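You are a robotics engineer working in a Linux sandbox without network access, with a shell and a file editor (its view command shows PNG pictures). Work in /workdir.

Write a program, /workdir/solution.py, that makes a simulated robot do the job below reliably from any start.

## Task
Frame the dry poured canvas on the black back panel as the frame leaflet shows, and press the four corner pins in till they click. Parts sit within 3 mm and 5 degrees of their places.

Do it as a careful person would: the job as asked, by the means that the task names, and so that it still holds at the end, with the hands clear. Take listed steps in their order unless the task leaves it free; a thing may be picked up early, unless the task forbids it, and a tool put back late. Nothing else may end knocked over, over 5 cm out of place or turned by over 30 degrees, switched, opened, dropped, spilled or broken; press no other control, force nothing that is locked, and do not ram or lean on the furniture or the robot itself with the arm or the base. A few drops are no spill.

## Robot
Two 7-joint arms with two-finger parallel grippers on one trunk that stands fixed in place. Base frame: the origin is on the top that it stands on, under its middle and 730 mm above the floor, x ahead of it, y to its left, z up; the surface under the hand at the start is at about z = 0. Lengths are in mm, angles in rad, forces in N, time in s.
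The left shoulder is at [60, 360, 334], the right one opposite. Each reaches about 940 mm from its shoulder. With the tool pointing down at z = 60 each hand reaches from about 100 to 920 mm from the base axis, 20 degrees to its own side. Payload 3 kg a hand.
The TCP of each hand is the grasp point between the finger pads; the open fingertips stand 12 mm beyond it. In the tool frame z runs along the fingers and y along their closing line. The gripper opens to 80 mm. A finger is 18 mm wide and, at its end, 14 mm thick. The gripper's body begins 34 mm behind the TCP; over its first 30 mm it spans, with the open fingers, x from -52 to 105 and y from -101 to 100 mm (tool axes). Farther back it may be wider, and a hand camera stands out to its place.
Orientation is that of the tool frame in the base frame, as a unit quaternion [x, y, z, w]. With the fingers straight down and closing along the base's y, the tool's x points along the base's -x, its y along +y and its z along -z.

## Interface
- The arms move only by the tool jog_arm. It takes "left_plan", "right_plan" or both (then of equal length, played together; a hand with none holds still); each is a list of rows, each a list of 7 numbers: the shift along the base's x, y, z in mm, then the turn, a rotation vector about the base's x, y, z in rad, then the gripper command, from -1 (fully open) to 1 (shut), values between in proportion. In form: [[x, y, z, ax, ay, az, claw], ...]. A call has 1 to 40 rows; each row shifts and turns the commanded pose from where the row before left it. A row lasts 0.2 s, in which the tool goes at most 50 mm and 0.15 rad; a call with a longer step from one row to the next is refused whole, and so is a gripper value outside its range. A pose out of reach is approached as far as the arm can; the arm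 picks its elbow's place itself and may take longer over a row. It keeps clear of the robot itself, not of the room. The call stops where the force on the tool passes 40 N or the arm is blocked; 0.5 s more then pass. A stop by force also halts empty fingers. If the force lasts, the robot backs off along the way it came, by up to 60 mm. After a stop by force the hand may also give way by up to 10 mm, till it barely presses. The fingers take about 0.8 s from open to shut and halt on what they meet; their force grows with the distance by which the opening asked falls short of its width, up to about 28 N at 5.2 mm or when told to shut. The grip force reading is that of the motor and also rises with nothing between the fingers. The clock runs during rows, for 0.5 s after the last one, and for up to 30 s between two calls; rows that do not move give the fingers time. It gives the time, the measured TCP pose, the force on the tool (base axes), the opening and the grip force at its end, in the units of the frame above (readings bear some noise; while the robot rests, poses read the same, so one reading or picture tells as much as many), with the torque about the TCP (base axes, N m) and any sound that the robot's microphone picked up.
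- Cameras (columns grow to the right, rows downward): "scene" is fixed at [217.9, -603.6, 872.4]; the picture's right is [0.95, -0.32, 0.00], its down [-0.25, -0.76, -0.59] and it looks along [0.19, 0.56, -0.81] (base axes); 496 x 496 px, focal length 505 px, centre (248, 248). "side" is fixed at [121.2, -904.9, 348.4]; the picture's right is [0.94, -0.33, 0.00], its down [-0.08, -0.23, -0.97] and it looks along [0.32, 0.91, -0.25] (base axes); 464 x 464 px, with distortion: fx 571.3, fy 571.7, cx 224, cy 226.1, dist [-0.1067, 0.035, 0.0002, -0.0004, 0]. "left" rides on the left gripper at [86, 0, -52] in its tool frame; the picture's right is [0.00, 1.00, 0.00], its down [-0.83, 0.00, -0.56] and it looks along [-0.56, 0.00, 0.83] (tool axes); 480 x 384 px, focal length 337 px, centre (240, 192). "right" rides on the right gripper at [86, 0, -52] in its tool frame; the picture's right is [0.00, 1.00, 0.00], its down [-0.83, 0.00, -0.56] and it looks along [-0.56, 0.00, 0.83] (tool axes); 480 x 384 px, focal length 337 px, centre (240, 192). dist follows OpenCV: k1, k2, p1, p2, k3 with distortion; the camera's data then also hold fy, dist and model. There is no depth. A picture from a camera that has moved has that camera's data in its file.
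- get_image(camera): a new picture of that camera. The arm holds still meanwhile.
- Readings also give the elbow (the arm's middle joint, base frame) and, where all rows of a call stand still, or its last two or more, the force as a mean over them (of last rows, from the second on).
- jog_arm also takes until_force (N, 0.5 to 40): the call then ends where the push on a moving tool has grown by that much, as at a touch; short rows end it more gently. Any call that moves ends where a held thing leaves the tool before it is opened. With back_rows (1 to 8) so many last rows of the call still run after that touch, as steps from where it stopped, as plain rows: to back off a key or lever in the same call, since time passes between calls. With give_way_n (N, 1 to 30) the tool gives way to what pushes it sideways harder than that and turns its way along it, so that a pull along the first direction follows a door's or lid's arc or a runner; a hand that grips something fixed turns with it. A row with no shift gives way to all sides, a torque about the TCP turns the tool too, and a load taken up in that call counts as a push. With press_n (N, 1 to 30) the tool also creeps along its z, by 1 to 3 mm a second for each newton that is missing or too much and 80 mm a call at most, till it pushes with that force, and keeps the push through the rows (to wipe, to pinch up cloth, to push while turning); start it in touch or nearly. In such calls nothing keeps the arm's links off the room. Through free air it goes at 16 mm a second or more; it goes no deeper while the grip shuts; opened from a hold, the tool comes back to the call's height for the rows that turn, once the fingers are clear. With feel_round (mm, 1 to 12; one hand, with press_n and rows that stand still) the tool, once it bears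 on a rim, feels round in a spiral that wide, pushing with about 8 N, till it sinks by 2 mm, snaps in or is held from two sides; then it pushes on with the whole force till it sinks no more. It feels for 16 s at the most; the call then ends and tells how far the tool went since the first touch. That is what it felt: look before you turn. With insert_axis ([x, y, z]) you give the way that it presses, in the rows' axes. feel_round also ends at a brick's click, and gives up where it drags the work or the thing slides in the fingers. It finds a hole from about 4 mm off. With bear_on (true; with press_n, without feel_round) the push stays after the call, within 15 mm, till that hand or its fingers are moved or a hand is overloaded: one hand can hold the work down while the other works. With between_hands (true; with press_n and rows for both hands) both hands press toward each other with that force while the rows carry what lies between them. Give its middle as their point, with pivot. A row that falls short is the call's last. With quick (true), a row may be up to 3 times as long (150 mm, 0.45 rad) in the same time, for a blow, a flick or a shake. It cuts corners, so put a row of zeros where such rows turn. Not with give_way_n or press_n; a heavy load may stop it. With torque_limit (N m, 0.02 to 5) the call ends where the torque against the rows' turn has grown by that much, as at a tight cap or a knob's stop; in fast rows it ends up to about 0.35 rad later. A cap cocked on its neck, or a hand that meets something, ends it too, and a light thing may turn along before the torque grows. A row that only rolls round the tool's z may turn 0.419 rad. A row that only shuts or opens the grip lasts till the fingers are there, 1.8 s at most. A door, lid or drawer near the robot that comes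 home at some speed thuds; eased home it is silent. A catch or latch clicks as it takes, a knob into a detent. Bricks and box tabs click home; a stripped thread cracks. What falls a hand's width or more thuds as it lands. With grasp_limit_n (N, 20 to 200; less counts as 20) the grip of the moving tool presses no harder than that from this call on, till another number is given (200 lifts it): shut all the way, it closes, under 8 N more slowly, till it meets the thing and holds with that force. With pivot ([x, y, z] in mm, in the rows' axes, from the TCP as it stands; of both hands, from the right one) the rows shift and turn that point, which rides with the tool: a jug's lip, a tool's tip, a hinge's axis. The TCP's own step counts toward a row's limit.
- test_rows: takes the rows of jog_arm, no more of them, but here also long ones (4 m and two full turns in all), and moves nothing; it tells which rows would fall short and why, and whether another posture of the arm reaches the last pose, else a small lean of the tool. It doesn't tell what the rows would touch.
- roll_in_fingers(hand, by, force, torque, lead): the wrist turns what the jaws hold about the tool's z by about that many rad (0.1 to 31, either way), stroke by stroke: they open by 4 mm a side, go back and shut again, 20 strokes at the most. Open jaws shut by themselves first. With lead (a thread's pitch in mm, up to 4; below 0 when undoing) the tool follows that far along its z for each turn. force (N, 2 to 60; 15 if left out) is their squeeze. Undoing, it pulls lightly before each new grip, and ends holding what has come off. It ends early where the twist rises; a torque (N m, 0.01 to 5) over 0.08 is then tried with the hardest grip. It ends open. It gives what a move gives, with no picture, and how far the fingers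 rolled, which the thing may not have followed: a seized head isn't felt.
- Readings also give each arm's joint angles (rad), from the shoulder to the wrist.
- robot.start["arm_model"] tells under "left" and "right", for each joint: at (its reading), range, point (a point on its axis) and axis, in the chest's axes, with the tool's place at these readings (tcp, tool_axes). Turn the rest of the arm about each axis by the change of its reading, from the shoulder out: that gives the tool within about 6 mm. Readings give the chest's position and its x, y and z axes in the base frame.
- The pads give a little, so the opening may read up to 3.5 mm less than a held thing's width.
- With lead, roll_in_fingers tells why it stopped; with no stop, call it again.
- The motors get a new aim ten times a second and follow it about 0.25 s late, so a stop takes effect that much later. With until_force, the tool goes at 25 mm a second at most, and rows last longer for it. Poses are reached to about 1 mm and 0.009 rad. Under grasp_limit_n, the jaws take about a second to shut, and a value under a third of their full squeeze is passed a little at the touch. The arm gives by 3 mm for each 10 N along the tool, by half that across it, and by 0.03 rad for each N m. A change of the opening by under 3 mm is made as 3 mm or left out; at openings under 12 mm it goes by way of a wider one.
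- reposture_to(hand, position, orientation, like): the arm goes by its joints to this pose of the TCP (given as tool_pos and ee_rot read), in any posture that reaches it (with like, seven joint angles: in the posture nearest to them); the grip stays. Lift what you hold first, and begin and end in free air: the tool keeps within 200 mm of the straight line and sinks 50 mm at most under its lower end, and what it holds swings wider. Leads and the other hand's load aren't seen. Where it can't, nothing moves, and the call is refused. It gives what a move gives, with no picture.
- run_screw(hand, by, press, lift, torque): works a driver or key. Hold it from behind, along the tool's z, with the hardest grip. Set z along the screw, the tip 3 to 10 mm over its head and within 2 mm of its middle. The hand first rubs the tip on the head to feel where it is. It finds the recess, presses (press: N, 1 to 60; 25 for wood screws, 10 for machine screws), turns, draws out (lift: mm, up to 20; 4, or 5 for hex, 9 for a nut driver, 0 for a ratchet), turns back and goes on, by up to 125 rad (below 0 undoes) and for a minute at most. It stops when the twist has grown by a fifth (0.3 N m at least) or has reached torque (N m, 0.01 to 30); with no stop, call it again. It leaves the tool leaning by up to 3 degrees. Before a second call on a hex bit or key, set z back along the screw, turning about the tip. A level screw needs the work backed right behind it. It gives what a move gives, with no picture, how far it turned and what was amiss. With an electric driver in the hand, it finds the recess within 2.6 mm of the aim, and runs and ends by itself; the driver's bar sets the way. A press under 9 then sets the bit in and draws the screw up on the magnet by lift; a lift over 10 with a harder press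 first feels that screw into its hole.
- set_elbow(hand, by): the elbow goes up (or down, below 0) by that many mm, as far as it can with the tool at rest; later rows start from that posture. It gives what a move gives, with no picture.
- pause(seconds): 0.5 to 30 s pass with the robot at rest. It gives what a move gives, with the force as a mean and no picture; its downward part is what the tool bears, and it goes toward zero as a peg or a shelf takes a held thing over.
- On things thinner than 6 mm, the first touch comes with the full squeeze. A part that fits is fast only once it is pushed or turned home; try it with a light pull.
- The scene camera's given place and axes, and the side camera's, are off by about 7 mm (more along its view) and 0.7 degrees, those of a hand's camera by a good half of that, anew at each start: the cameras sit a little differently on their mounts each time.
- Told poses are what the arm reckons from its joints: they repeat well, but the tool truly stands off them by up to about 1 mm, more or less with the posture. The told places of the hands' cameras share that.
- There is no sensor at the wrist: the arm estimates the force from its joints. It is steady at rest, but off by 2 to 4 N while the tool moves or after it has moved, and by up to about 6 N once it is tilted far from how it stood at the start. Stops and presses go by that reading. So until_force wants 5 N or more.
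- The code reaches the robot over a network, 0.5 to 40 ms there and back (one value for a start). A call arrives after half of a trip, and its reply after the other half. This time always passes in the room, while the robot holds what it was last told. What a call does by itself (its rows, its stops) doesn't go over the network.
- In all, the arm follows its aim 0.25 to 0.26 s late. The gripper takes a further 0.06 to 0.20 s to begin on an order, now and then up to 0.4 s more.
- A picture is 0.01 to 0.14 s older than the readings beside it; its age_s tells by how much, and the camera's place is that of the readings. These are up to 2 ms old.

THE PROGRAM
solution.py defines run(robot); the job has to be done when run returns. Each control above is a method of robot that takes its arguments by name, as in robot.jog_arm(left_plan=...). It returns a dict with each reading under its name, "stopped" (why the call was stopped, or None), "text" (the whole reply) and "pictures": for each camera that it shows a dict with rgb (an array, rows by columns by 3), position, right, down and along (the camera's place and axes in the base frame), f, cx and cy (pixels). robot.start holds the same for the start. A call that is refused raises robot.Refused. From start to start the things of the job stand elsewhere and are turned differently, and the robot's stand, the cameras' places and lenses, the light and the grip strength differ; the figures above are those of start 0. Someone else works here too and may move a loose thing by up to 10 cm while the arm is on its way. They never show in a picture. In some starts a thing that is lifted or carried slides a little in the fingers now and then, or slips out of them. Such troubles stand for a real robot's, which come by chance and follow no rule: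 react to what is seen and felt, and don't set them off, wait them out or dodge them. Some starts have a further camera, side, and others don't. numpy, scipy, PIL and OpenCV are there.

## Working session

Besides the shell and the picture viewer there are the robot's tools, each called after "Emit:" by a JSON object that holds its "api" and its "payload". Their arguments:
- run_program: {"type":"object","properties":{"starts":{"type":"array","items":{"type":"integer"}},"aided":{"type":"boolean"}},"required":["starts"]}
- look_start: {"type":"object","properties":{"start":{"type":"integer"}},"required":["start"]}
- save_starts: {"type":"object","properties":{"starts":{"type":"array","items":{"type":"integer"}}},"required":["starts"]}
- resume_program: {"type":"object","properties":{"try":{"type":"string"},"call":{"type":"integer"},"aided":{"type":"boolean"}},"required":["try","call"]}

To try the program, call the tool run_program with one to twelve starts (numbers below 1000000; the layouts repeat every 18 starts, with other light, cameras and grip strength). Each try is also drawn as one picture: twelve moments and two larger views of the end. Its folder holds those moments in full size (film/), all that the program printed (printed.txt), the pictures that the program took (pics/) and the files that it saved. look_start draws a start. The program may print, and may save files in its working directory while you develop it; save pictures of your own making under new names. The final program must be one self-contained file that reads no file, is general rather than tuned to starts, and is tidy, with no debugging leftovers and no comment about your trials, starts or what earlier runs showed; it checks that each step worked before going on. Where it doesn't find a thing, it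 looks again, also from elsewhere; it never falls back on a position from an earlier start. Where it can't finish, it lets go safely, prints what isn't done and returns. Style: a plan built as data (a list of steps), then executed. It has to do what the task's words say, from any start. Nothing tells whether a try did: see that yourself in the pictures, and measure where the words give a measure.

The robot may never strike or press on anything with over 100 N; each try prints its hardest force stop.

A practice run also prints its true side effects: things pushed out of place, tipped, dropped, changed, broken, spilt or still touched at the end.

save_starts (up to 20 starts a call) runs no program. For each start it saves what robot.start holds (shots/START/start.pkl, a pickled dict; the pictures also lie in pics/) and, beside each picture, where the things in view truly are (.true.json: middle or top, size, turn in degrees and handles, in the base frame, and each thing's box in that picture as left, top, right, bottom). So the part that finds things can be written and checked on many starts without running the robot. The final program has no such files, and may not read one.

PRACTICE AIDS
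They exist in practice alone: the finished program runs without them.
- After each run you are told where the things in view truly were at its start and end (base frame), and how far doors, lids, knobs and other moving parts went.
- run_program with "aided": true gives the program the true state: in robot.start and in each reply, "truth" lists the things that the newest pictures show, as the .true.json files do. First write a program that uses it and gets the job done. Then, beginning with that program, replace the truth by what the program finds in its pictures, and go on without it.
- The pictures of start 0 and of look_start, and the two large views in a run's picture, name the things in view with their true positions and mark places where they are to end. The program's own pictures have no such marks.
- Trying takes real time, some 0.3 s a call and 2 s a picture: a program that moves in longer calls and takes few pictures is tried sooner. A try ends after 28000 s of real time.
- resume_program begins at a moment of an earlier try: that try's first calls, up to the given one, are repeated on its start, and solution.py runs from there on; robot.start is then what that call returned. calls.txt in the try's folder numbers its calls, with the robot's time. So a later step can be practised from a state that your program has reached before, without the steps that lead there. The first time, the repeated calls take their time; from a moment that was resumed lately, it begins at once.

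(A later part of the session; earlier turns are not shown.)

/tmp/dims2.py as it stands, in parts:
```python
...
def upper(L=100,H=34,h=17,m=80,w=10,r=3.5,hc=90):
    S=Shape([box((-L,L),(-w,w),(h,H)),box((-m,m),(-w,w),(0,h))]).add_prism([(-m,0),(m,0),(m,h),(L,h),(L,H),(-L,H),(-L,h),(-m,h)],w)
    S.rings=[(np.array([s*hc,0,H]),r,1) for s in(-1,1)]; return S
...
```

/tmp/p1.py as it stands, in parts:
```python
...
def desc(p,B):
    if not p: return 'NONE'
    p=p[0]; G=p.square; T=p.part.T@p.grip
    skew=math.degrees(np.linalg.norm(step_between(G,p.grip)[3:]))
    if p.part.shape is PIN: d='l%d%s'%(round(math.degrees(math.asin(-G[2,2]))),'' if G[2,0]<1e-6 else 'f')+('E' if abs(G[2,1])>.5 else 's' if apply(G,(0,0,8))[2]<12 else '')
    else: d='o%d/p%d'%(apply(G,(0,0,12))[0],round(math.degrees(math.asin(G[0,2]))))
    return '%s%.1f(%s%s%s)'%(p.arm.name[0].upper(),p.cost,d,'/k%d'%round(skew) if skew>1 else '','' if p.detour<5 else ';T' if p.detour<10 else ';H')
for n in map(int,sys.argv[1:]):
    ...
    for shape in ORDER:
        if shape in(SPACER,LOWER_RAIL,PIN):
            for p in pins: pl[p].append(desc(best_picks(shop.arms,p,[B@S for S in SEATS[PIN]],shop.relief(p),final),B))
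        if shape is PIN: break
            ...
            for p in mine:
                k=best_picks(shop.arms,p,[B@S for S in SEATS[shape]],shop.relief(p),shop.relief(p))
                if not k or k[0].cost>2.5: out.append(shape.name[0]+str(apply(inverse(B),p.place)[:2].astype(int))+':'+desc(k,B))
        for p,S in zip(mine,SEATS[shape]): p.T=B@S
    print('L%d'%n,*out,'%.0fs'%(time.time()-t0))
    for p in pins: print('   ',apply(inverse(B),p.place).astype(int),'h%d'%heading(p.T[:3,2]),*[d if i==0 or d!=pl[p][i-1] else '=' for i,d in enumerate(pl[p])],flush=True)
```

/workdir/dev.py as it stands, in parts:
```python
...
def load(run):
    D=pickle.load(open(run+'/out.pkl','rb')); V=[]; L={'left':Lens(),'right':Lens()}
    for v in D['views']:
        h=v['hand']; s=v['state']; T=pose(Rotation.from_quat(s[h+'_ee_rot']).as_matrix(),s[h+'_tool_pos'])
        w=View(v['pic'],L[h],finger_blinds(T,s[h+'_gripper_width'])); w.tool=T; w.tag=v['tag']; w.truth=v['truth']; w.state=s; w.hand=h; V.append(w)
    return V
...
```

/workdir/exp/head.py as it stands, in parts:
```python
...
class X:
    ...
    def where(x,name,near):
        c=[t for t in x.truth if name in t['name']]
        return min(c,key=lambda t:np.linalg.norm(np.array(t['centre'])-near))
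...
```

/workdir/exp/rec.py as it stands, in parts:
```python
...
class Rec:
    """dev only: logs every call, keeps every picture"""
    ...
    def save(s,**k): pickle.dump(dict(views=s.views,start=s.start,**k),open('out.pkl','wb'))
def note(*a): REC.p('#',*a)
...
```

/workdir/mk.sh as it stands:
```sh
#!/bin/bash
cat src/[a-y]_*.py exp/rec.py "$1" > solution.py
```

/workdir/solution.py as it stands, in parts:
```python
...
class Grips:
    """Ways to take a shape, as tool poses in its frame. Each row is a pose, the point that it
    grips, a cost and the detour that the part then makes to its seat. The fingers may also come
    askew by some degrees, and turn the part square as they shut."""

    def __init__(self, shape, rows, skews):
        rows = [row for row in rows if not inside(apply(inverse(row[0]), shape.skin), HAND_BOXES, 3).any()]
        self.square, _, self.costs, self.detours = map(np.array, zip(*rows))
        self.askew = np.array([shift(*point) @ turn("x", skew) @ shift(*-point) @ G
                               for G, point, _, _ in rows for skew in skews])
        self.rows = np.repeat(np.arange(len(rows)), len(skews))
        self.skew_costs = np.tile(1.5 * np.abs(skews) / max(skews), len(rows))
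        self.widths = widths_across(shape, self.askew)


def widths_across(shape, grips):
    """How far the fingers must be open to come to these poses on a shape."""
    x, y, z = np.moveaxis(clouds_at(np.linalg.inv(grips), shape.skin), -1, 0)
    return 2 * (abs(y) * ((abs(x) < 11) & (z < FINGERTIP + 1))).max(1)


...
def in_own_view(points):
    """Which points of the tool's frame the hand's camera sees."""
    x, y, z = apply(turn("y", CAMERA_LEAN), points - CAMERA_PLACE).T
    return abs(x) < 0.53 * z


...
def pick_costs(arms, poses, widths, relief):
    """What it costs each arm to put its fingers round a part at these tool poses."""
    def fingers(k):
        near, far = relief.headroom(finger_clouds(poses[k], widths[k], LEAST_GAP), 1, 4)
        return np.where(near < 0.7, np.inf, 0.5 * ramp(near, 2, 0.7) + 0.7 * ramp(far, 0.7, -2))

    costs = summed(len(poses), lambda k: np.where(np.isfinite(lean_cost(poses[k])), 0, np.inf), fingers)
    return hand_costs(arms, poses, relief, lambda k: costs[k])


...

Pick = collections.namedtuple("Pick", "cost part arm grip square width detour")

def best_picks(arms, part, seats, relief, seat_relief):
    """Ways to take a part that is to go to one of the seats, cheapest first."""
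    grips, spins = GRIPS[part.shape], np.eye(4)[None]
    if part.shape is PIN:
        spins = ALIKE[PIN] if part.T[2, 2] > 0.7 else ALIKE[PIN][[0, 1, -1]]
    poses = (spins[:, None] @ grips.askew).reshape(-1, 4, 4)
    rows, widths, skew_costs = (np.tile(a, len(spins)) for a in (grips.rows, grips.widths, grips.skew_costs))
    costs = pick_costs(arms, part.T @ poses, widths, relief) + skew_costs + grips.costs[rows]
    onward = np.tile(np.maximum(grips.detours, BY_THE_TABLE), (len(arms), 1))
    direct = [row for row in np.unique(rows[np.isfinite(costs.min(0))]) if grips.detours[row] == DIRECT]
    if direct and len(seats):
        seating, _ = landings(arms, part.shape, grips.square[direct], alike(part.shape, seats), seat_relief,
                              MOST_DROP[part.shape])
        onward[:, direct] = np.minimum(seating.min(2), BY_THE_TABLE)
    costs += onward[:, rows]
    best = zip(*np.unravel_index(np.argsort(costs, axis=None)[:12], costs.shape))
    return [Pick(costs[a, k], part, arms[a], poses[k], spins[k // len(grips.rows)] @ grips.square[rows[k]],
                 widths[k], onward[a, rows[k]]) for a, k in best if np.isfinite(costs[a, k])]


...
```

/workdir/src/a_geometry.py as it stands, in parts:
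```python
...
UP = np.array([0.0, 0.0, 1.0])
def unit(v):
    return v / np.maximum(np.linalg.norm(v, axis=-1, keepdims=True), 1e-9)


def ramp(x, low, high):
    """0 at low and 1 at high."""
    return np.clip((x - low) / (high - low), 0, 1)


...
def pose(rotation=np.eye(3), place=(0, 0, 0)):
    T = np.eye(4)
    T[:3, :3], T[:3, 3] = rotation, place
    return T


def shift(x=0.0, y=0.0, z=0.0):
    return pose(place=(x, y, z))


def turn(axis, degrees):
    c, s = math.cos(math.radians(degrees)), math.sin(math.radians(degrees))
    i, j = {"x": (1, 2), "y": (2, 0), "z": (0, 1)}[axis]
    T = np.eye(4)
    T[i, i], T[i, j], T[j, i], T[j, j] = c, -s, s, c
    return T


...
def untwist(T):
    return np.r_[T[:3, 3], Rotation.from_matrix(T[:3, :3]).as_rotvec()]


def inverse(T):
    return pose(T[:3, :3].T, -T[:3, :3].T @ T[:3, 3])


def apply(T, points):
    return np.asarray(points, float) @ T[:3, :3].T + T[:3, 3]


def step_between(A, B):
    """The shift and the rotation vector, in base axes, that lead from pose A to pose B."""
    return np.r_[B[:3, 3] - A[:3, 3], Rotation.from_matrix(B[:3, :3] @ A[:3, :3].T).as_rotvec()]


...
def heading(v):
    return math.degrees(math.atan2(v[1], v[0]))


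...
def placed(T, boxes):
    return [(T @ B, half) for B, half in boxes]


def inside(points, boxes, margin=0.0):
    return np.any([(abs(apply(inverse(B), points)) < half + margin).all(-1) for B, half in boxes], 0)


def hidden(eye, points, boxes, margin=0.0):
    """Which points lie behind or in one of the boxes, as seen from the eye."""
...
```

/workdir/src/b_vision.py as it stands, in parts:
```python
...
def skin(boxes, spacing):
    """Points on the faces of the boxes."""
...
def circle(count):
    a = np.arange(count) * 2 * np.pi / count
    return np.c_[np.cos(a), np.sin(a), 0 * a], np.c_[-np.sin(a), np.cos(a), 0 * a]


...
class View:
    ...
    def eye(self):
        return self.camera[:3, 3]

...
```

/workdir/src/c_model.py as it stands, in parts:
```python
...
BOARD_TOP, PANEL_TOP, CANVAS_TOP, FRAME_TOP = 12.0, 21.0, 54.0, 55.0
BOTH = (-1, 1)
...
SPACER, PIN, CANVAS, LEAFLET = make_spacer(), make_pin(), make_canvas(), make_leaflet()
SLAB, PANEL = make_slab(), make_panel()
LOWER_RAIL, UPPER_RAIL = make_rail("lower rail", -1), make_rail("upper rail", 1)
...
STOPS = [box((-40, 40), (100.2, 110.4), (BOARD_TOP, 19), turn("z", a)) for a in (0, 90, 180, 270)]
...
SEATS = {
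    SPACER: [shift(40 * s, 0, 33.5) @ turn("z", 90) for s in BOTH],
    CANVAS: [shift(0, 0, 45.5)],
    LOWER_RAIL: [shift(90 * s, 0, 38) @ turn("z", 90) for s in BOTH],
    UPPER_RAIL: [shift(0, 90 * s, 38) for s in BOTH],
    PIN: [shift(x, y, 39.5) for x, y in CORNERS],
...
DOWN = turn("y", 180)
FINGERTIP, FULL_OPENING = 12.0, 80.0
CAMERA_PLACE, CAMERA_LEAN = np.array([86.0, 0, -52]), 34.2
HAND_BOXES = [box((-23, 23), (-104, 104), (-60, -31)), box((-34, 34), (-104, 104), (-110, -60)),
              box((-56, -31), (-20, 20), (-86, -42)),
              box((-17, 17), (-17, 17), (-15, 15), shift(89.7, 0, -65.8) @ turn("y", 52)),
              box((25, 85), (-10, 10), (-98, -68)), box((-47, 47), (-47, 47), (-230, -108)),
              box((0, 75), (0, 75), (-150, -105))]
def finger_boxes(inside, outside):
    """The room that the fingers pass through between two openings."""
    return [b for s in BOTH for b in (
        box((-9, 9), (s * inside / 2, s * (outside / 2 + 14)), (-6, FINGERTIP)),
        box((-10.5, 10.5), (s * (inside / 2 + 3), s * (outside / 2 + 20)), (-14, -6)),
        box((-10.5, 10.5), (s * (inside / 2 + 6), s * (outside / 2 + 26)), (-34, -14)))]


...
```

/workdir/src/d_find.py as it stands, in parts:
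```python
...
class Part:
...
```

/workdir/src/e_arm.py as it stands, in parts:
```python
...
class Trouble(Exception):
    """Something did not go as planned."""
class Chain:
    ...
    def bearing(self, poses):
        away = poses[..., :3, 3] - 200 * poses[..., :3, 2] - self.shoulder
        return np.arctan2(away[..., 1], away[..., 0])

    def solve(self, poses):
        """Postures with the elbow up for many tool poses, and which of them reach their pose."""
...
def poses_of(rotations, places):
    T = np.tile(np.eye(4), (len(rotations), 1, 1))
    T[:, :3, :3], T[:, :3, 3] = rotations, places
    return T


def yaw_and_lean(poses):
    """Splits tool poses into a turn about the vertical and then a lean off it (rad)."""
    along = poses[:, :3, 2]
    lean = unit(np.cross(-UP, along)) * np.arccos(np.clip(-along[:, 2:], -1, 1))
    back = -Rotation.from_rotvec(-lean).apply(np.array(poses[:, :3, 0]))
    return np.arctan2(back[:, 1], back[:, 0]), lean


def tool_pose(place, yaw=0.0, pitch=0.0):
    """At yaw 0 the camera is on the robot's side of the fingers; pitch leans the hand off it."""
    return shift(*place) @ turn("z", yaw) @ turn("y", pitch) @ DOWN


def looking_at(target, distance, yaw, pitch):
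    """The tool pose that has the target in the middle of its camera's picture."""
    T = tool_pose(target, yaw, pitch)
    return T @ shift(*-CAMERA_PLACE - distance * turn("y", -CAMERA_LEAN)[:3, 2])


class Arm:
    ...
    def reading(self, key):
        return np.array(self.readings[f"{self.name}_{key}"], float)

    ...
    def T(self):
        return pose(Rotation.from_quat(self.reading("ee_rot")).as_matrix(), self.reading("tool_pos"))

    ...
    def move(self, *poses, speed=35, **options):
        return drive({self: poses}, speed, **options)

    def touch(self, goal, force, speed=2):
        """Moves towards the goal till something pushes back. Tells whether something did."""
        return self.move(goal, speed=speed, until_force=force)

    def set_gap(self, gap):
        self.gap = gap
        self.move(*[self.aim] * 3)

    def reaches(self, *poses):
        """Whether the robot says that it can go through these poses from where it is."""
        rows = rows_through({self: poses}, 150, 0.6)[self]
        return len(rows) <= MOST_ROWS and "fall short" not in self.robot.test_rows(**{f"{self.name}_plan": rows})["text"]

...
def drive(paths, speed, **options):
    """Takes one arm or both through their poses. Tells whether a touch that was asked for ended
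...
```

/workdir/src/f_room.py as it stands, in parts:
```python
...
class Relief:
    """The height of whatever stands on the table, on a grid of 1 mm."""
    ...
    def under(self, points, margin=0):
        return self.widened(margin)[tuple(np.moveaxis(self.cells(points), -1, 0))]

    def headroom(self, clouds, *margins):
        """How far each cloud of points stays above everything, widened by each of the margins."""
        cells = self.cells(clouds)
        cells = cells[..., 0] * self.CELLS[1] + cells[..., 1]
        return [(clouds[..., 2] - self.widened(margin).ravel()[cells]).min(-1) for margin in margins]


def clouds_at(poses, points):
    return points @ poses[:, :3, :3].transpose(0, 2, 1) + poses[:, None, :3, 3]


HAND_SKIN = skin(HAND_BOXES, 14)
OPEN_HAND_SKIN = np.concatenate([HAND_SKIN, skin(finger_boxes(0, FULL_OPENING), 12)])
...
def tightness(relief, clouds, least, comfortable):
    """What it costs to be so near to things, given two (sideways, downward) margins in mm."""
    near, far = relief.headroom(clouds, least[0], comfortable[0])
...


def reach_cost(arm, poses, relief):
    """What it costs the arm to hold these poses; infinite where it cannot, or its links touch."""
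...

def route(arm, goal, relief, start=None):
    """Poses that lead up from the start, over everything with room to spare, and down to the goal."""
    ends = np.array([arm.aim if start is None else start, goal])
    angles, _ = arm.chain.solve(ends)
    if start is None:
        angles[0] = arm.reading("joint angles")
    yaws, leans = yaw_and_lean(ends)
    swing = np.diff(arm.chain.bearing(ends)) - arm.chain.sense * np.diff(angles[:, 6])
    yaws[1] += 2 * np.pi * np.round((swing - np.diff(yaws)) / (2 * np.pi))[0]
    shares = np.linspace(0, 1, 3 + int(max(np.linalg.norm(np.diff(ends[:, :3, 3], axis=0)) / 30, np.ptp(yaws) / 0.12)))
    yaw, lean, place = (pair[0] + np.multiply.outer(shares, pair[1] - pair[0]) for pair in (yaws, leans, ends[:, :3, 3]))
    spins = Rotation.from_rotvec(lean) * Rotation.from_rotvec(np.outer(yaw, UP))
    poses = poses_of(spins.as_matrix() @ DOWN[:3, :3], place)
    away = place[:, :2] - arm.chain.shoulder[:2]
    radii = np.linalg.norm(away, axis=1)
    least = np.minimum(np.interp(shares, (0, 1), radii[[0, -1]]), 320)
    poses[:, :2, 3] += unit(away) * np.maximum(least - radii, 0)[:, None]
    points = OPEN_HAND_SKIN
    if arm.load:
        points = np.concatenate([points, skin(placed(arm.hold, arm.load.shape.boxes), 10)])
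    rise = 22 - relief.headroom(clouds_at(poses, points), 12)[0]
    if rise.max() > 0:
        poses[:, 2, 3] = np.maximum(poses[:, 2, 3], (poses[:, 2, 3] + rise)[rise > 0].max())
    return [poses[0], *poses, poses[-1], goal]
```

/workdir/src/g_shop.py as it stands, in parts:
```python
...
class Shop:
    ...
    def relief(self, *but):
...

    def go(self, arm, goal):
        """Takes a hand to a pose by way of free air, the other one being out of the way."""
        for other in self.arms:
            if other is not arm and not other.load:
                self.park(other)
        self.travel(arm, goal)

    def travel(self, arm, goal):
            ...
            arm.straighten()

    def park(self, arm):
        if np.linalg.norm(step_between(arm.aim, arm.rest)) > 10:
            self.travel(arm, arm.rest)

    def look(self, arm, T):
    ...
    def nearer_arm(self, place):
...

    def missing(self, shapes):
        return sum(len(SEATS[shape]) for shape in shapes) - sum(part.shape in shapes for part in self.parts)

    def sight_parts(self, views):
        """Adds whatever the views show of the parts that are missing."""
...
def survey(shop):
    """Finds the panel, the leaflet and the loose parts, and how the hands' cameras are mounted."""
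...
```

```bash
cd /workdir; cat > src/h_grips.py <<'EOF'


# ---------------------------------------------------------------------------------------------
# Choosing how to take a part and how to set it down. Costs are about 1 for each thing that is
# awkward, and infinite for what cannot be done.
# ---------------------------------------------------------------------------------------------

DIRECT, BY_THE_TABLE, BY_THE_OTHER_HAND = 0.0, 4.0, 8.0
LEAST_GAP, RELEASE_GAP = 2.5, 3.5


class Grips:
    """Ways to take a shape, as tool poses in its frame. Each row is a pose, the point that it
    grips, a cost, the detour that the part then makes to its seat, and by how many degrees the
    fingers may come askew."""

    def __init__(self, shape, rows):
        rows = [row for row in rows if not inside(apply(inverse(row[0]), shape.skin), HAND_BOXES, 3).any()]
        self.square, self.detours = np.array([row[0] for row in rows]), np.array([row[3] for row in rows])
        ways = [(shift(*point) @ turn("x", skew) @ shift(*-point) @ G, k, cost + abs(skew) / 12, abs(skew) > 10)
                for k, (G, point, cost, _, most) in enumerate(rows) for skew in range(-most, most + 1, 10)]
        self.poses, self.rows, self.costs, self.crooked = map(np.array, zip(*ways))
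        self.widths = widths_across(shape, self.poses)


def widths_across(shape, grips):
    """How far the fingers must be open to come to these poses on a shape."""
    x, y, z = np.moveaxis(clouds_at(np.linalg.inv(grips), shape.skin), -1, 0)
    return 2 * (abs(y) * ((abs(x) < 11) & (z < FINGERTIP))).max(1)


def tips_at(frame, lean, depth):
    """The tool pose that leans in a frame with z up, with the fingers' lowest corner so deep."""
    corner = np.array([-9 * np.sign(lean), 0, FINGERTIP])
    return frame @ shift(z=-depth) @ turn("y", lean) @ DOWN @ shift(*-corner)


def in_own_view(points):
    """Which points of the tool's frame the hand's camera sees."""
    x, _, z = apply(turn("y", CAMERA_LEAN), points - CAMERA_PLACE).T
    return abs(x) < 0.53 * z


def bar_grips(shape, offsets, depths):
    """Across a bar, from above or from a side. The first depth is the one to seat it with."""
    rows, length = [], shape.size[0]
    for roll, offset in itertools.product((0, 90, -90), sorted({s * x for x in offsets for s in BOTH})):
        points = apply(turn("x", -roll), shape.skin)
        section = points[abs(points[:, 0] - offset) < 9]
        low, high = section.min(0), section.max(0)
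        top = turn("x", roll) @ shift(offset, (low[1] + high[1]) / 2, high[2])
        for depth, flip, lean in itertools.product(depths, (0, 180), (-20, -10, 0, 15, 30, 40)):
            G = tips_at(top @ turn("z", flip) @ shift(5 * np.sign(lean)), lean, depth)
            ends = apply(inverse(G), [(s * length / 2, 0, 0) for s in BOTH])
            cost = (lean / 35) ** 2 + (2.5 * offset / length) ** 2 + 0.7 * (not in_own_view(ends).any())
            detour = DIRECT if depth == depths[0] else BY_THE_TABLE
            if roll:
                leaves_room = offset * G[0, 0] > 0.22 * length and lean <= 0
                detour = BY_THE_OTHER_HAND + BY_THE_TABLE * (not leaves_room)
            rows.append((G, apply(top, (0, 0, -depth / 2)), cost + 0.5 * (depth < 12), detour, 20))
    return Grips(shape, rows)


LYING = turn("y", 83)


def pin_grips():
    """Round the head, round the shaft, or across the head's faces with the fingertips just short
    of the shaft. At a lean of 0 the fingers come from the pin's side, at 90 from beyond its head."""
    rows, head = [], 20 * UP
    for lean, flip in itertools.product((-55, -45, -35, -20, 0, 12, 24, 32, 39, 45, 52, 60, 70, 80, 90), (0, 180)):
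        frame = shift(*head) @ turn("y", 90 + lean) @ turn("z", flip)
        for x, z in ((0, 6.5), (0, 9), (-3.7, 7.9), (3.7, 7.9), (-5, 9), (5, 9)):
            cost = 0.1 * abs(x) + 0.15 * (z - 6.5)
            rows.append((frame @ shift(-x, 0, -z), head, cost, DIRECT if lean > 20 and not flip else BY_THE_TABLE, 20))
    for lean, flip, along in itertools.product((-15, 0, 15, 30, 45), (0, 180), (5, -3)):
        G = tips_at(shift(z=along) @ inverse(LYING) @ turn("z", flip), lean, 3.2 + along / 8)
        rows.append((G, along * UP, 1.0, BY_THE_TABLE, 30))
    for lean, flip, aside in itertools.product(range(-48, 49, 12), (90, -90), (-5, 0, 5)):
        frame = shift(*head) @ turn("z", lean) @ turn("y", 90) @ turn("z", flip)
        rows.append((frame @ shift(aside, 0, -FINGERTIP - 3.6), head, 1.2 + abs(aside) / 8 + abs(lean) / 48, BY_THE_TABLE, 10))
    return Grips(PIN, rows)


GRIPS = {SPACER: bar_grips(SPACER, (0, 20, 37, 62), (13, 8)), PIN: pin_grips(),
         LOWER_RAIL: bar_grips(LOWER_RAIL, (0, 24, 42, 60), (8, 14)),
         UPPER_RAIL: bar_grips(UPPER_RAIL, (0, 24, 42, 60), (8, 14))}

# From how far above its seat a part may be let go.
MOST_DROP = {SPACER: 3.0, LOWER_RAIL: 10.0, UPPER_RAIL: 10.0, PIN: 26.0}


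def alike(shape, poses):
    """The poses, and all others in which a shape fills the same room."""
    spins = np.array([turn("z", a) for a in range(0, 360, 15 if shape is PIN else 90 if shape is CANVAS else 180)])
    return (np.array(poses)[:, None] @ spins).reshape(-1, 4, 4)


def finger_clouds(poses, widths, gap):
    points = skin(finger_boxes(0, 2 * gap), 5)
    sides = np.repeat(BOTH, len(points) // 2)[:, None] * [0, 0.5, 0]
    return clouds_at(poses, points + np.reshape(widths, (-1, 1, 1)) * sides)


def summed(costs, *stages):
    """Adds to the costs what each stage gives for the indices of the cases that are still open."""
    costs = np.array(costs, float)
    for stage in stages:
        hopeful = np.flatnonzero(np.isfinite(costs))
        for k in range(0, len(hopeful), 400):
            costs[hopeful[k:k + 400]] += stage(hopeful[k:k + 400])
    return costs


def lean_costs(poses):
    return np.where(poses[:, 2, 2] < -0.25, 0.5 * (1 + poses[:, 2, 2]), np.inf)


def hand_costs(arms, poses, relief, costs=0.0):
    """Adds what it costs each arm to bring its hand to these poses, the fingers aside."""
    costs = summed(costs + lean_costs(poses),
                   lambda k: tightness(relief, clouds_at(poses[k], HAND_SKIN), (2, 1.5), (10, 10)))
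    return np.array([summed(costs, lambda k: reach_cost(arm, poses[k], relief)) for arm in arms])


def pick_costs(arms, poses, widths, relief):
    """What it costs each arm to put its fingers round a part at these tool poses."""
    def fingers(k):
        near, far = relief.headroom(finger_clouds(poses[k], widths[k], LEAST_GAP), 1, 4)
        return np.where(near < 0.7, np.inf, 0.7 * ramp(near, 2, 0.7) + ramp(far, 0.7, -2))

    return hand_costs(arms, poses, relief, summed(lean_costs(poses), fingers))


def landings(arms, shape, grips, targets, relief, most_drop):
    """For each arm, grip and target pose of a part, the cost of letting it go there; and for each
    grip and target, how far above the target the hand has to stay."""
    poses = (targets[None] @ grips[:, None]).reshape(-1, 4, 4)
    widths = np.repeat(widths_across(shape, grips), len(targets))

    def needed(k):
        return np.maximum(0.7 - relief.headroom(finger_clouds(poses[k], widths[k], RELEASE_GAP), 1)[0],
                          4 - relief.headroom(clouds_at(poses[k], HAND_SKIN), 3)[0]).clip(0)

    drops = summed(np.where(np.isfinite(lean_costs(poses)), 0, np.inf), needed)
    poses[:, 2, 3] += np.minimum(drops, most_drop)
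    costs = hand_costs(arms, poses, relief, np.where(drops > most_drop, np.inf, (drops / most_drop) ** 2))
    return costs.reshape(len(arms), len(grips), -1), drops.reshape(len(grips), -1)


Pick = collections.namedtuple("Pick", "cost part arm grip square width detour")


def best_picks(arms, part, seats, relief):
    """Ways to take a part that is to go to one of the seats, cheapest first."""
    grips, spins = GRIPS[part.shape], np.eye(4)[None]
    if part.shape is PIN:
        spins = alike(PIN, spins) if part.T[2, 2] > 0.9 else np.array([turn("z", a) for a in (0, -10, 10)])
    poses = (spins[:, None] @ grips.poses).reshape(-1, 4, 4)
    rows, widths, crooked, own_costs = (np.tile(a, len(spins)) for a in (grips.rows, grips.widths, grips.crooked, grips.costs))
    costs = pick_costs(arms, part.T @ poses, widths, relief) + own_costs
    onward = np.tile(np.maximum(grips.detours, BY_THE_TABLE), (len(arms), 1))
    direct = [row for row in np.unique(rows[np.isfinite(costs.min(0)) & ~crooked]) if grips.detours[row] == DIRECT]
    if direct and len(seats):
        seating, _ = landings(arms, part.shape, grips.square[direct], alike(part.shape, seats), relief, MOST_DROP[part.shape])
        onward[:, direct] = np.minimum(seating.min(2), BY_THE_TABLE)
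    detours = np.maximum(onward[:, rows], BY_THE_TABLE * crooked)
    costs += detours
    best = zip(*np.unravel_index(np.argsort(costs, axis=None)[:40], costs.shape))
    return [Pick(costs[a, k], part, arms[a], poses[k], spins[k // len(grips.rows)] @ grips.square[rows[k]],
                 widths[k], detours[a, k]) for a, k in best if np.isfinite(costs[a, k])]
EOF
python3 - <<'EOF'
s=open('/tmp/p1.py').read()
s=s.replace("shop.relief(p),final)","shop.relief(p))").replace("shop.relief(p),shop.relief(p))","shop.relief(p))").replace("in(SPACER,LOWER_RAIL,PIN)","in(PIN,)").replace("p.detour<5","p.detour<4").replace("p.detour<10","p.detour<8")
s=s.replace("""    print('L%d'%n,*out,'%.0fs'%(time.time()-t0))
    for p in pins: print('   ',apply(inverse(B),p.place).astype(int),'h%d'%heading(p.T[:3,2]),*[d if i==0 or d!=pl[p][i-1] else '=' for i,d in enumerate(pl[p])],flush=True)""",
"""    print('L%d'%n,*out,'%.0fs'%(time.time()-t0),*['%d,%d:'%tuple(apply(inverse(B),p.place)[:2])+pl[p][0] for p in pins],flush=True)""")
open('/tmp/p1.py','w').write(s)
EOF
export OMP_NUM_THREADS=1; timeout 550 python3 /tmp/p1.py 0 1 2 3 4 5 6 7 8 > /tmp/o1 & timeout 550 python3 /tmp/p1.py 9 10 11 12 13 14 15 16 17 >/tmp/o2; wait; cat /tmp/o1 /tmp/o2
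```

```text
L0 u[141  56]:R6.9(o60/p0/k20;T) 11s 61,-118:R6.9(l0E/k10;T) 122,-85:R5.5(l0E;T) -153,40:L4.4(l0;T) -50,-127:L7.6(l0E/k10;T)
L1 s[ 58 385]:L8.8(o-37/p0;H) 14s -158,14:R1.1(l32) 123,-137:R5.9(l0/k20;T) -171,-374:NONE 16,-182:L6.3(l0E;T)
L2 l[-42 182]:R2.9(o24/p0) 10s 143,-52:L5.9(l0f;T) 139,-23:L5.7(l-38fs;T) 151,-98:NONE -151,-341:L5.6(l-38fs;T)
L3 u[139  28]:L4.0(o60/p0/k10) 10s 20,-133:R8.0(l0E/k10;T) 47,-180:R5.8(l0E;T) 184,-118:L10.6(l0E;T) -140,-99:L5.3(l-38fs;T)
L4 s[-158 -243]:L3.5(o58/p-15/k10) 12s -119,-127:L5.6(l0E;T) 181,-31:NONE 0,135:R1.4(l39) 5,-122:NONE
L5 12s -120,-162:L6.3(l0E;T) -145,71:R4.7(l32/k10) -167,-300:L9.4(l0E/k10;T) 124,34:R6.7(l0/k20;T)
L6 s[ -12 -371]:L2.6(o37/p0) 10s -67,-178:L6.5(l0E;T) -124,-162:L4.5(l24) 44,136:L5.2(l0E;T) 109,-166:R5.2(l0E;T)
L7 9s 151,-105:R0.6(l39) -147,-38:R4.7(l24f;T) -122,-135:L6.0(l-8fs/k10;T) -155,-275:L5.1(l-20;T)
L8 s[-178 -264]:L8.8(o37/p0;H) 8s -198,-171:R3.5(l32) -119,-18:L5.2(l0E;T) -158,-74:R5.2(l0E;T) -148,128:R5.5(l0E;T)
L9 18s -132,99:R5.7(l-38fs;T) 21,-385:R0.3(l39) -137,-354:L2.4(l39) 119,-145:R5.1(l-23fs;T)
L10 13s -12,-134:R8.6(l0E/k10;T) -120,-373:L2.0(l39/k10) 141,57:L5.9(l-38fs;T) 158,77:L6.4(l0E;T)
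L11 11s 74,-157:NONE -162,-240:L6.4(l0E;T) 142,11:L6.7(l-38fs/k10;T) -72,-118:NONE
L12 s[ 172 -284]:R11.2(o-37/p0/k20;H) u[-62 349]:L2.5(o56/p-10) 13s 158,-60:L1.4(l39) -9,-131:NONE 43,-126:R8.1(l0E/k10;T) -76,-377:L6.6(l-23fs/k10;T)
L13 u[-35 377]:NONE 11s 94,-121:R7.8(l0E/k10;T) -87,129:R1.6(l52) -151,76:L5.3(l0/k10;T) 157,15:L7.2(l0E;T)
L14 11s -64,-126:NONE -22,-123:R7.7(l0E/k10;T) 150,34:L1.5(l32) 143,-12:L7.6(l-20/k20;T)
L15 12s -130,-119:L3.5(l32/k10) -183,-268:L7.5(l0E;T) -80,-385:L2.6(l52) 135,-35:R5.5(l0E;T)
L16 21s -123,73:L1.0(l39) 143,-177:R3.8(l32/k10) 155,-35:L1.2(l39) -65,-384:L1.5(l52)
L17 s[-115 -279]:L4.5(o58/p-15) 13s -5,-137:L7.7(l0E/k10;T) -141,4:L4.5(l0f;T) -107,-133:L5.8(l0E;T) -127,-54:L1.7(l32)
```

```bash
cd /workdir; python3 - <<'EOF'
p='src/f_room.py'; s=open(p).read()
a=s.index("def route(")
s=s[:a]+'''def sweep(arm, goal, least_x):
    """Poses from the hand's aim to the goal that turn the way its wrist can, keep off the arm's
    own column, and do their turning no nearer to the robot than least_x."""
    ends = np.array([arm.aim, goal])
    (last,), _ = arm.chain.solve(goal[None])
    yaws, leans = yaw_and_lean(ends)
    swing = np.diff(arm.chain.bearing(ends))[0] - arm.chain.sense * (last[6] - arm.reading("joint angles")[6])
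    yaws[1] += 2 * np.pi * round((swing - yaws[1] + yaws[0]) / (2 * np.pi))
    places = np.maximum(ends[:, :3, 3], (least_x, -np.inf, -np.inf))
    shares = np.linspace(0, 1, 3 + int(max(math.dist(*places) / 40, np.ptp(yaws) / 0.2, math.dist(*leans) / 0.2)))
    yaw, lean, place = (a + np.multiply.outer(shares, b - a) for a, b in (yaws, leans, places))
    away = place[:, :2] - arm.chain.shoulder[:2]
    radii = np.linalg.norm(away, axis=1)
    place[:, :2] += unit(away) * (np.minimum(np.interp(shares, (0, 1), radii[[0, -1]]), 330) - radii).clip(0)[:, None]
    spins = Rotation.from_rotvec(lean) * Rotation.from_rotvec(np.outer(yaw, UP))
    return np.concatenate([ends[:1], poses_of(spins.as_matrix() @ DOWN[:3, :3], place), ends[1:]])


def route(arm, goal, relief):
    """Poses that lead up from the hand's aim, over everything with room to spare, and down to the goal."""
    points = OPEN_HAND_SKIN
    if arm.load:
        points = np.concatenate([points, apply(arm.hold, arm.load.shape.skin)])
    options = []
    for least_x in (0, 250, 330, 410):
        poses = sweep(arm, goal, least_x)
        near, far = relief.headroom(clouds_at(poses, points), 1, 12)
        from_ends = np.minimum(*(abs(clouds_at(poses, points[::50]) - apply(T, points[::50])).max((1, 2)) for T in poses[[0, -1]]))
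        rise = 20 - np.where(from_ends < 30, near, far)
        level = max((poses[:, 2, 3] + rise)[rise > 0], default=0)
        poses[:, 2, 3] = np.maximum(poses[:, 2, 3], level)
        options.append((max(level, 150) + least_x / 8, poses))
    return [*min(options, key=lambda option: option[0])[1], goal]
'''
open(p,'w').write(s)
EOF
cat > src/i_skills.py <<'EOF'


# ---------------------------------------------------------------------------------------------
# Looking closely.
# ---------------------------------------------------------------------------------------------

def close_views(shop, arm, part, count=2):
    """Pictures of a part from different sides, each where little hides it."""
    distance, core = 150 + 0.45 * max(part.shape.size), apply(part.T, part.shape.core[::3])
    poses = np.array([looking_at(part.place, distance * k, yaw, pitch)
                      for k in (1, 1.3, 1.8) for yaw in range(0, 360, 20) for pitch in (-15, 5, 20, 34, 55)])
    relief, boxes, eyes = shop.relief(), shop.scenery + shop.boxes(part), clouds_at(poses, CAMERA_PLACE[None])[:, 0]
    sights = eyes - part.place
    costs = summed(2 * np.log(np.linalg.norm(sights, axis=1) / distance),
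                   lambda k: tightness(relief, clouds_at(poses[k], OPEN_HAND_SKIN), (10, 20), (25, 40)))
    costs = summed(hand_costs([arm], poses, relief, costs)[0],
                   lambda k: [4 * hidden(eye, core, boxes).mean() for eye in eyes[k]])
    views = []
    while len(views) < count and np.isfinite(costs.min()):
        turns = [np.linalg.norm(step_between(arm.aim, T)[3:]) for T in poses]
        k = np.argmin(costs + 0.3 * np.array(turns))
        costs[k] = np.inf
        if shop.within_reach(arm, poses[k]):
            views.append(shop.look(arm, poses[k]))
            costs += 5 * ramp(unit(sights) @ unit(sights[k]), 0.8, 0.95)
    return views


def floor_of(shop, part):
    """The relief of what a loose part may rest on, or None for one that sits on pegs or in a hole."""
    if part.shape is PIN and part.T[2, 2] > 0.9 or misfit(shop, part) < 22:
        return None
    return shop.relief(*(other for other in shop.parts if other.place[2] >= part.place[2]))


def misfit(shop, part):
    """How far any point of a part is from where it would be in its nearest seat."""
    seats = alike(part.shape, shop.bench @ np.array(SEATS[part.shape]))
    points = part.shape.skin if part.shape is not PIN else np.outer((-24.5, 24.5), UP)
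    return np.linalg.norm(clouds_at(seats, points) - apply(part.T, points), axis=2).max(1).min()


def lose(shop, part, why):
    shop.parts.remove(part)
    raise Trouble(f"a {part.shape.name} {why}")


def inspect(shop, arm, part):
    """Measures where a part is, from close by."""
    arm.gap = FULL_OPENING
    views = close_views(shop, arm, part)
    score, seen = settled([(part.shape, part.T)], views, shop.scenery + shop.boxes(part), floor_of(shop, part))
    if score < 0.45:
        lose(shop, part, "is not where it was")
    part.T = seen.T


def last_look(shop, arm, part):
    """Measures once more, from just above it, where on the level a part is."""
    steep = abs(part.T[2, :3]) > 0.7
    score, T = fit(part.shape, part.T, [arm.look()], np.r_[3 * ~steep, 3 * steep], shop.scenery + shop.boxes(part), (12, 8, 5, 3, 2, 2))
    if score < 0.3 or math.dist(T[:3, 3], part.place) > 4:
        lose(shop, part, "has been moved")
    part.T = T


def look_at_load(shop, arm):
    """Measures how a part sits in the fingers. Gives the picture."""
    view, part = arm.look(), arm.load
    closing = abs(arm.hold[1, :3]) > 0.7
    spread = np.r_[np.where(closing, 0.7, 2), np.where(closing, 4, 1.5)]
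    score, T = fit(part.shape, arm.T @ arm.hold, [view], spread, shop.boxes(), (16, 12, 8, 5, 3, 2, 2))
    if score > 0.3:
        arm.hold = inverse(arm.T) @ T
    part.T = arm.T @ arm.hold
    return view


# ---------------------------------------------------------------------------------------------
# Taking parts and setting them down.
# ---------------------------------------------------------------------------------------------

def hover_over(shop, T, height):
    """The tool pose above T whose fingers are that far above all that is near them."""
    (room,) = shop.relief().headroom(finger_clouds(T[None], 0, 20), 2)
    return shift(z=max(height - room[0], height)) @ T


def take(shop, pick):
    arm, part, relief = pick.arm, pick.part, shop.relief(pick.part)
    gaps = [gap for gap in (8, 6, 4.5, 3.5)
            if relief.headroom(finger_clouds((part.T @ pick.grip)[None], pick.width, gap), 3)[0] > 0.7]
    arm.gap = pick.width + 2 * max(gaps, default=LEAST_GAP)
    shop.go(arm, hover_over(shop, part.T @ pick.grip, 20))
    last_look(shop, arm, part)
    goal = part.T @ pick.grip
    arm.move(hover_over(shop, goal, 4), speed=8)
    if arm.touch(goal, 8, 3) and arm.T[2, 3] > goal[2, 3] + 1.2:
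        raise Trouble(f"the fingers met something beside a {part.shape.name}")
    miss = apply(inverse(arm.T), goal[:3, 3]) * (1, 0, 1)
    arm.set_gap(0)
    (width,) = widths_across(part.shape, pick.square[None])
    if not width - 4 < arm.opening < pick.width + 2:
        raise Trouble(f"the fingers missed a {part.shape.name}")
    arm.load, arm.hold = part, shift(*miss) @ inverse(pick.square)
    arm.move(shift(z=12) @ arm.aim, speed=4)
    arm.move(shift(z=25) @ arm.aim, speed=8)
    look_at_load(shop, arm)


def let_go(shop, arm):
    part = arm.load
    part.T = arm.T @ arm.hold
    arm.load = None
    arm.set_gap(arm.opening + 1 + 2 * RELEASE_GAP)
    arm.move(hover_over(shop, arm.aim, 20), speed=8)
    return part


def best_landing(shop, arm, targets, most_drop):
    """The best of the target poses for what a hand holds, and how far above it to let go; or None."""
    part, grip = arm.load, inverse(arm.hold)
    costs, drops = landings([arm], part.shape, grip[None], targets, shop.relief(), most_drop)
    for k in np.argsort(costs[0, 0])[:8]:
        if np.isfinite(costs[0, 0, k]) and shop.within_reach(arm, shift(z=drops[0, k]) @ targets[k] @ grip):
            return targets[k], drops[0, k]
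    return None


def resting_places(shop, arm):
    """Poses on level ground, well clear of the frame, for what a hand holds; the most open first."""
    shape, relief = arm.load.shape, shop.relief()
    stances = alike(PIN, [LYING]) if shape is PIN else np.array([turn("x", roll) for roll in (0, 90, -90)])
    stance = stances[np.argmin((stances @ inverse(arm.hold))[:, 2, 2])]
    stance = shift(z=-apply(stance, shape.skin)[:, 2].min()) @ stance
    spots = [(x, y) for x in range(-210, 121, 30) for y in range(-350, 351, 25) if max(abs(x), abs(y)) > 170]
    targets = np.array([shop.bench @ shift(x, y) @ turn("z", yaw) @ stance for x, y in spots for yaw in range(0, 360, 45)])
    clouds = clouds_at(targets, shape.skin[::3])
    low, near, far = relief.under(clouds, -6).min(1), relief.under(clouds, 12).max(1), relief.under(clouds, 40).max(1)
    targets[:, 2, 3] += low
    level = (near - low < 1) & (low < BOARD_TOP + 1)
    costs = np.where(level, ramp(far - low, 0, 30) + ramp(abs(targets[:, 1, 3] - shop.bench[1, 3]), 200, 600), np.inf)
    best = np.argsort(costs)[:min(level.sum(), 400)]
    costs = costs[best] + landings([arm], shape, inverse(arm.hold)[None], targets[best], relief, 3)[0][0, 0]
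    return targets[best][np.argsort(costs)[:np.isfinite(costs).sum()]]


def lay_down(shop, arm):
    """Lays what a hand holds where it is best to be taken again."""
    shape, options = arm.load.shape, []
    relief = Relief([b for S in shop.seats_before(shape) for b in S], shop.relief())
    for T in resting_places(shop, arm)[:60:3]:
        picks = best_picks(shop.arms, Part(shape, T), shop.free_seats(shape), relief)
        if shop.within_reach(arm, T @ inverse(arm.hold)):
            options.append((picks[0].cost if picks else 99, T))
            if options[-1][0] < 1.2 + 0.25 * len(options) + 0.8 * (shape is not PIN):
                break
    if not options:
        raise Trouble(f"there is no room to lay down a {shape.name}")
    target = min(options, key=lambda option: option[0])[1]
    shop.go(arm, shift(z=20) @ target @ inverse(arm.hold))
    look_at_load(shop, arm)
    goal = target @ inverse(arm.hold)
    arm.move(shift(z=6) @ goal, speed=6)
    arm.touch(shift(z=-1) @ goal, 6)
    let_go(shop, arm).T = target


def seen_shift(shop, arm, view, shape, T):
    """The small shift that takes a thing from pose T to where a picture shows it."""
    boxes = shop.scenery[2 + len(PANEL.boxes):2 + len(PANEL.boxes) + len(STOPS)] + arm.load.boxes
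    boxes += [b for part in shop.parts if part.T is not T and part is not arm.load for b in part.boxes]
    score, seen = fit(shape, T, [view], (1.2, 1.2, 0, 0, 0, 0.3), boxes, (6, 4, 3, 2, 2))
    return seen @ inverse(T) if score > 0.35 and math.dist(seen[:3, 3], T[:3, 3]) < 3 else np.eye(4)


def seat_bar(shop, arm, seat, drop):
    """Lowers a spacer or a rail onto its pegs."""
    shape = arm.load.shape
    shop.go(arm, shift(z=20 if shape is SPACER else 40) @ seat @ inverse(arm.hold))
    view = look_at_load(shop, arm)
    seat = seen_shift(shop, arm, view, PANEL, shop.bench) @ seat
    outward = np.sign(apply(inverse(seat), shop.bench[:3, 3])[1]) * -1
    if shape is UPPER_RAIL:
        dip, grip = shift(80) @ turn("y", 2.2) @ shift(-80), inverse(arm.hold)
        arm.move(*(seat @ shift(x, 1.3 * outward, z) @ dip @ grip for x, z in ((-2.5, 24), (-2.5, 14))), speed=3, until_force=10)
        arm.move(*(seat @ shift(x, 1.3 * outward, z) @ tilt @ grip for x, z, tilt in
                   ((1.3, 14, dip), (1.3, 14, np.eye(4)))), speed=1.5)
    goal = seat @ shift(0, 0.4 * outward * (shape is not SPACER)) @ inverse(arm.hold)
    arm.move(shift(z=13) @ goal, speed=4)
    arm.touch(shift(z=drop - 3 * (shape is SPACER)) @ goal, 10, 1.5)
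    let_go(shop, arm).T = seat


def seat_pin(shop, arm, seat, drop):
    """Puts a pin's tip into its hole, trying a little aside where it meets the rail, and lets it go."""
    rail = min((part for part in shop.parts if part.shape is UPPER_RAIL), key=lambda part: math.dist(part.place, seat[:3, 3]))
    hole = min(apply(rail.T, [centre for centre, _, _ in UPPER_RAIL.rings]), key=lambda p: math.dist(p, seat[:3, 3]))
    depth = FRAME_TOP - apply(seat, -24.5 * UP)[2]
    shop.go(arm, shift(z=depth + 15) @ seat @ inverse(arm.hold))
    for aside in [(0, 0, 0), *2.5 * circle(6)[0]]:
        view = look_at_load(shop, arm)
        seen = apply(seen_shift(shop, arm, view, UPPER_RAIL, rail.T), hole) + aside
        goal = pose(seat[:3, :3], (*seen[:2], seat[2, 3])) @ inverse(arm.hold)
        arm.move(shift(z=depth + 4) @ goal, speed=4)
        arm.touch(shift(z=drop + 1) @ goal, 6, 2)
        if arm.T[2, 3] < goal[2, 3] + depth - 10:
            let_go(shop, arm).T = shift(z=5) @ seat
            return
        arm.move(shift(z=depth + 10) @ goal, speed=4)
    raise Trouble("a pin does not go into its hole")


def press_pin(shop, pin):
    seat = min(shop.bench @ np.array(SEATS[PIN]), key=lambda S: math.dist(S[:3, 3], pin.place))
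    top = apply(pin.T, 24.5 * UP)
    poses = np.array([tool_pose(top + FINGERTIP * UP, yaw) for yaw in range(0, 360, 45)])
    costs = hand_costs(shop.arms, poses, shop.relief())
    a, k = np.unravel_index(costs.argmin(), costs.shape)
    arm, T = shop.arms[a], poses[k]
    arm.gap = 0
    shop.go(arm, shift(z=30) @ T)
    home = shift(z=seat[2, 3] - pin.place[2]) @ T
    arm.touch(shift(z=-2) @ home, 6, 3)
    arm.touch(shift(z=-12) @ home, 28, 1)
    arm.move(arm.aim, arm.aim)
    arm.touch(shift(z=-12) @ home, 28, 1)
    arm.move(shift(z=30) @ T, speed=8)
    pin.T = seat


def lay_canvas(shop, canvas):
    """Squeezes the canvas between the open fingers of both hands and carries it onto the spacers."""
    inspect(shop, shop.nearer_arm(canvas.place), canvas)
    T = shift(*canvas.place) @ turn("z", (heading(canvas.T[:3, 0]) + 45) % 90 - 45)
    sides = {arm: tool_pose((0, 90 * arm.side, 5.5), -90 * arm.side) for arm in shop.arms}
    for arm in shop.arms:
        arm.gap = FULL_OPENING
    shop.park(shop.right)
    shop.travel(shop.left, shift(z=45) @ T @ sides[shop.left])
    shop.travel(shop.right, shift(z=45) @ T @ sides[shop.right])
    last_look(shop, shop.right, canvas)
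    T = shift(*canvas.place) @ turn("z", (heading(canvas.T[:3, 0]) + 45) % 90 - 45)
    if drive({arm: [T @ side] for arm, side in sides.items()}, 5, until_force=8):
        raise Trouble("the fingers met something beside the canvas")
    drive({arm: [arm.aim] * 10 for arm in shop.arms}, 5, between_hands=True, press_n=15)
    for arm in shop.arms:
        arm.aim = arm.T
    span = math.dist(*(arm.T[:3, 3] for arm in shop.arms))
    if not 162 < span < 173:
        raise Trouble("the hands missed the canvas")
    across = T[:3, 1]
    T = shift(*across * (across @ (sum(arm.T[:3, 3] for arm in shop.arms) / 2 - T[:3, 3]))) @ T
    holds = {arm: inverse(T) @ arm.aim for arm in shop.arms}
    (seat,) = shop.free_seats(CANVAS)

    def carry(*poses, speed, **options):
        return drive({arm: [P @ hold for P in poses] for arm, hold in holds.items()}, speed, **options)

    lift = 88 - T[2, 3]
    carry(shift(z=10) @ T, speed=3)
    carry(shift(z=lift) @ T, shift(z=88 - seat[2, 3]) @ seat, shift(z=14) @ seat, speed=10)
    views = [arm.look() for arm in shop.arms]
    score, seen = fit(CANVAS, shift(z=14) @ seat, views, (4, 4, 2, 2, 2, 2))
    if score > 0.35:
        holds = {arm: inverse(shift(*seen[:2, 3], seat[2, 3] + 14) @ turn("z", heading(seen[:3, 0]))) @ arm.aim for arm in shop.arms}
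    carry(shift(z=11) @ seat, speed=2)
    carry(shift(z=-3) @ seat, speed=1.5, until_force=8)
    drive({arm: [shift(0, 8 * arm.side) @ arm.aim, shift(0, 8 * arm.side, 60) @ arm.aim] for arm in shop.arms}, 8)
    canvas.T = seat
    for arm in shop.arms:
        shop.park(arm)
EOF
python3 - <<'EOF'
p='/workdir/src/g_shop.py'; s=open(p).read()
s=s.replace('''    def park(self, arm):''','''    def within_reach(self, arm, goal):
        """Whether a hand can be taken to a pose, the other one being out of the way."""
        self.make_way(arm)
        return arm.reaches(*route(arm, goal, self.relief()))

    def park(self, arm):''')
s=s.replace('''        """Takes a hand to a pose by way of free air, the other one being out of the way."""
        for other in self.arms:
            if other is not arm and not other.load:
                self.park(other)
        self.travel(arm, goal)
''','''        self.make_way(arm)
        self.travel(arm, goal)

    def make_way(self, arm):
        for other in self.arms:
            if other is not arm and not other.load:
                self.park(other)
''')
s=s.replace('''    def missing(self, shapes):''','''    def free_seats(self, shape):
        taken = [part.place for part in self.parts if part.shape is shape and part.seated]
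        return [S for S in self.bench @ np.array(SEATS[shape]) if all(math.dist(S[:3, 3], p) > 20 for p in taken)]

    def seats_before(self, shape):
        """The boxes that the parts will fill which go in before this shape."""
        return [placed(self.bench @ S, earlier.boxes) for earlier in list(SEATS)[:list(SEATS).index(shape)] for S in SEATS[earlier]]

    def missing(self, shapes):''')
open(p,'w').write(s)
EOF
cat > exp/t1.py <<'EOF'
import functools
def truth_of(part_shape,place):
    N={'spacer':'canvas spacer','lower rail':'lower frame rail','upper rail':'upper frame rail','pin':'corner pin','canvas':'dry poured canvas'}
    tr=[t for t in (REC.views[-1]['truth'] or []) if t['name']==N.get(part_shape.name)]
    if not tr: return ''
    t=min(tr,key=lambda t:math.dist(t['centre'],place)); return 'true-est %s tilt %s'%(np.array(t['centre'])-place,t.get('tilt'))
def deg(T): return untwist(T)*[1,1,1,57.3,57.3,57.3]
_fit=fit
def fit(shape,T,views,spread,*a,**k):
    r=_fit(shape,T,views,spread,*a,**k); who=sys._getframe(1).f_code.co_name
    if who in('last_look','look_at_load','seen_shift','lay_canvas'): note(who,shape.name,'%.2f'%r[0],deg(inverse(T)@r[1]),truth_of(shape,r[1][:3,3]))
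    return r
_settled=settled
def settled(g,*a):
    r=_settled(g,*a)
    if sys._getframe(1).f_code.co_name=='inspect': note('inspect',g[0][0].name,'%.2f'%r[0],deg(inverse(g[0][1])@r[1].T),truth_of(g[0][0],r[1].place))
    return r
def desc(p):
    G=p.square; skew=math.degrees(np.linalg.norm(step_between(G,p.grip)[3:]))
    if p.part.shape is PIN: d='l%d%s'%(round(math.degrees(math.asin(-G[2,2]))),'' if G[2,0]<1e-6 else 'f')+('E' if abs(G[2,1])>.5 else 's' if apply(G,(0,0,8))[2]<12 else '')
    else: d='o%d/p%d'%(apply(G,(0,0,12))[0],round(math.degrees(math.asin(G[0,2]))))
    return '%s %s %s%.1f(%s k%d d%.1f)'%(p.part.shape.name,p.part.place,p.arm.name[0].upper(),p.cost,d,round(skew),p.detour)
STATES={}
def keep(shop):
    STATES[REC.n]=dict(bench=shop.bench,scenery=shop.scenery,parts=[(p.shape.name,p.T,p.seated) for p in shop.parts],lens=[(a.lens.error,a.lens.board_tints) for a in shop.arms],gaps=[a.gap for a in shop.arms],model=shop.readings['arm_model'])
    pickle.dump(STATES,open('states.pkl','wb')); note('STATE')
def one(shop,shape):
    for attempt in range(4):
        loose=[p for p in shop.parts if p.shape is shape and not p.seated]
        if not loose: shop.sight_parts([shop.look(a, looking_at(apply(shop.bench, (0, y * a.side, 0)), 345, -90 * a.side, 34)) for a in shop.arms for y in (100, 230, 355)]); continue
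        picks=[k for p in loose for k in best_picks(shop.arms,p,shop.free_seats(shape),shop.relief(p))[:1]]
        pick=min(picks,key=lambda k:k.cost); part=pick.part
        try:
            inspect(shop,pick.arm,part)
            pick=next(k for k in best_picks(shop.arms,part,shop.free_seats(shape),shop.relief(part)) if shop.within_reach(k.arm,part.T@k.grip))
            note('PICK',desc(pick)); arm=pick.arm
            take(shop,pick)
        except Trouble as e:
            note('TROUBLE',e); a=pick.arm; a.load=None; a.set_gap(max(a.gap,30)); a.move(shift(z=40)@a.aim); continue
        L=best_landing(shop,arm,alike(shape,shop.free_seats(shape)),MOST_DROP[shape]) if pick.detour<4 else None
        if L is None: lay_down(shop,arm); keep(shop); continue
        note('LAND',L[1])
        (seat_pin if shape is PIN else seat_bar)(shop,arm,*L)
        inspect(shop,arm,part); note('MISFIT',misfit(shop,part),deg(inverse(L[0])@part.T)); part.seated=True
        if shape is PIN: press_pin(shop,part); inspect(shop,arm,part); note('MISFIT',misfit(shop,part))
        return
def run(robot):
    R=Rec(robot); shop=Shop(R)
    try:
        survey(shop)
        for shape in SEATS:
            for _ in SEATS[shape]:
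                keep(shop)
                if shape is CANVAS:
                    c=[p for p in shop.parts if p.shape is CANVAS][0]; lay_canvas(shop,c); inspect(shop,shop.right,c); note('MISFIT',misfit(shop,c)); c.seated=True
                else: one(shop,shape)
    except Exception:
        print(traceback.format_exc())
    R.save()
EOF
./mk.sh exp/t1.py; python3 -c "import solution"
```

```text
(no output)
```

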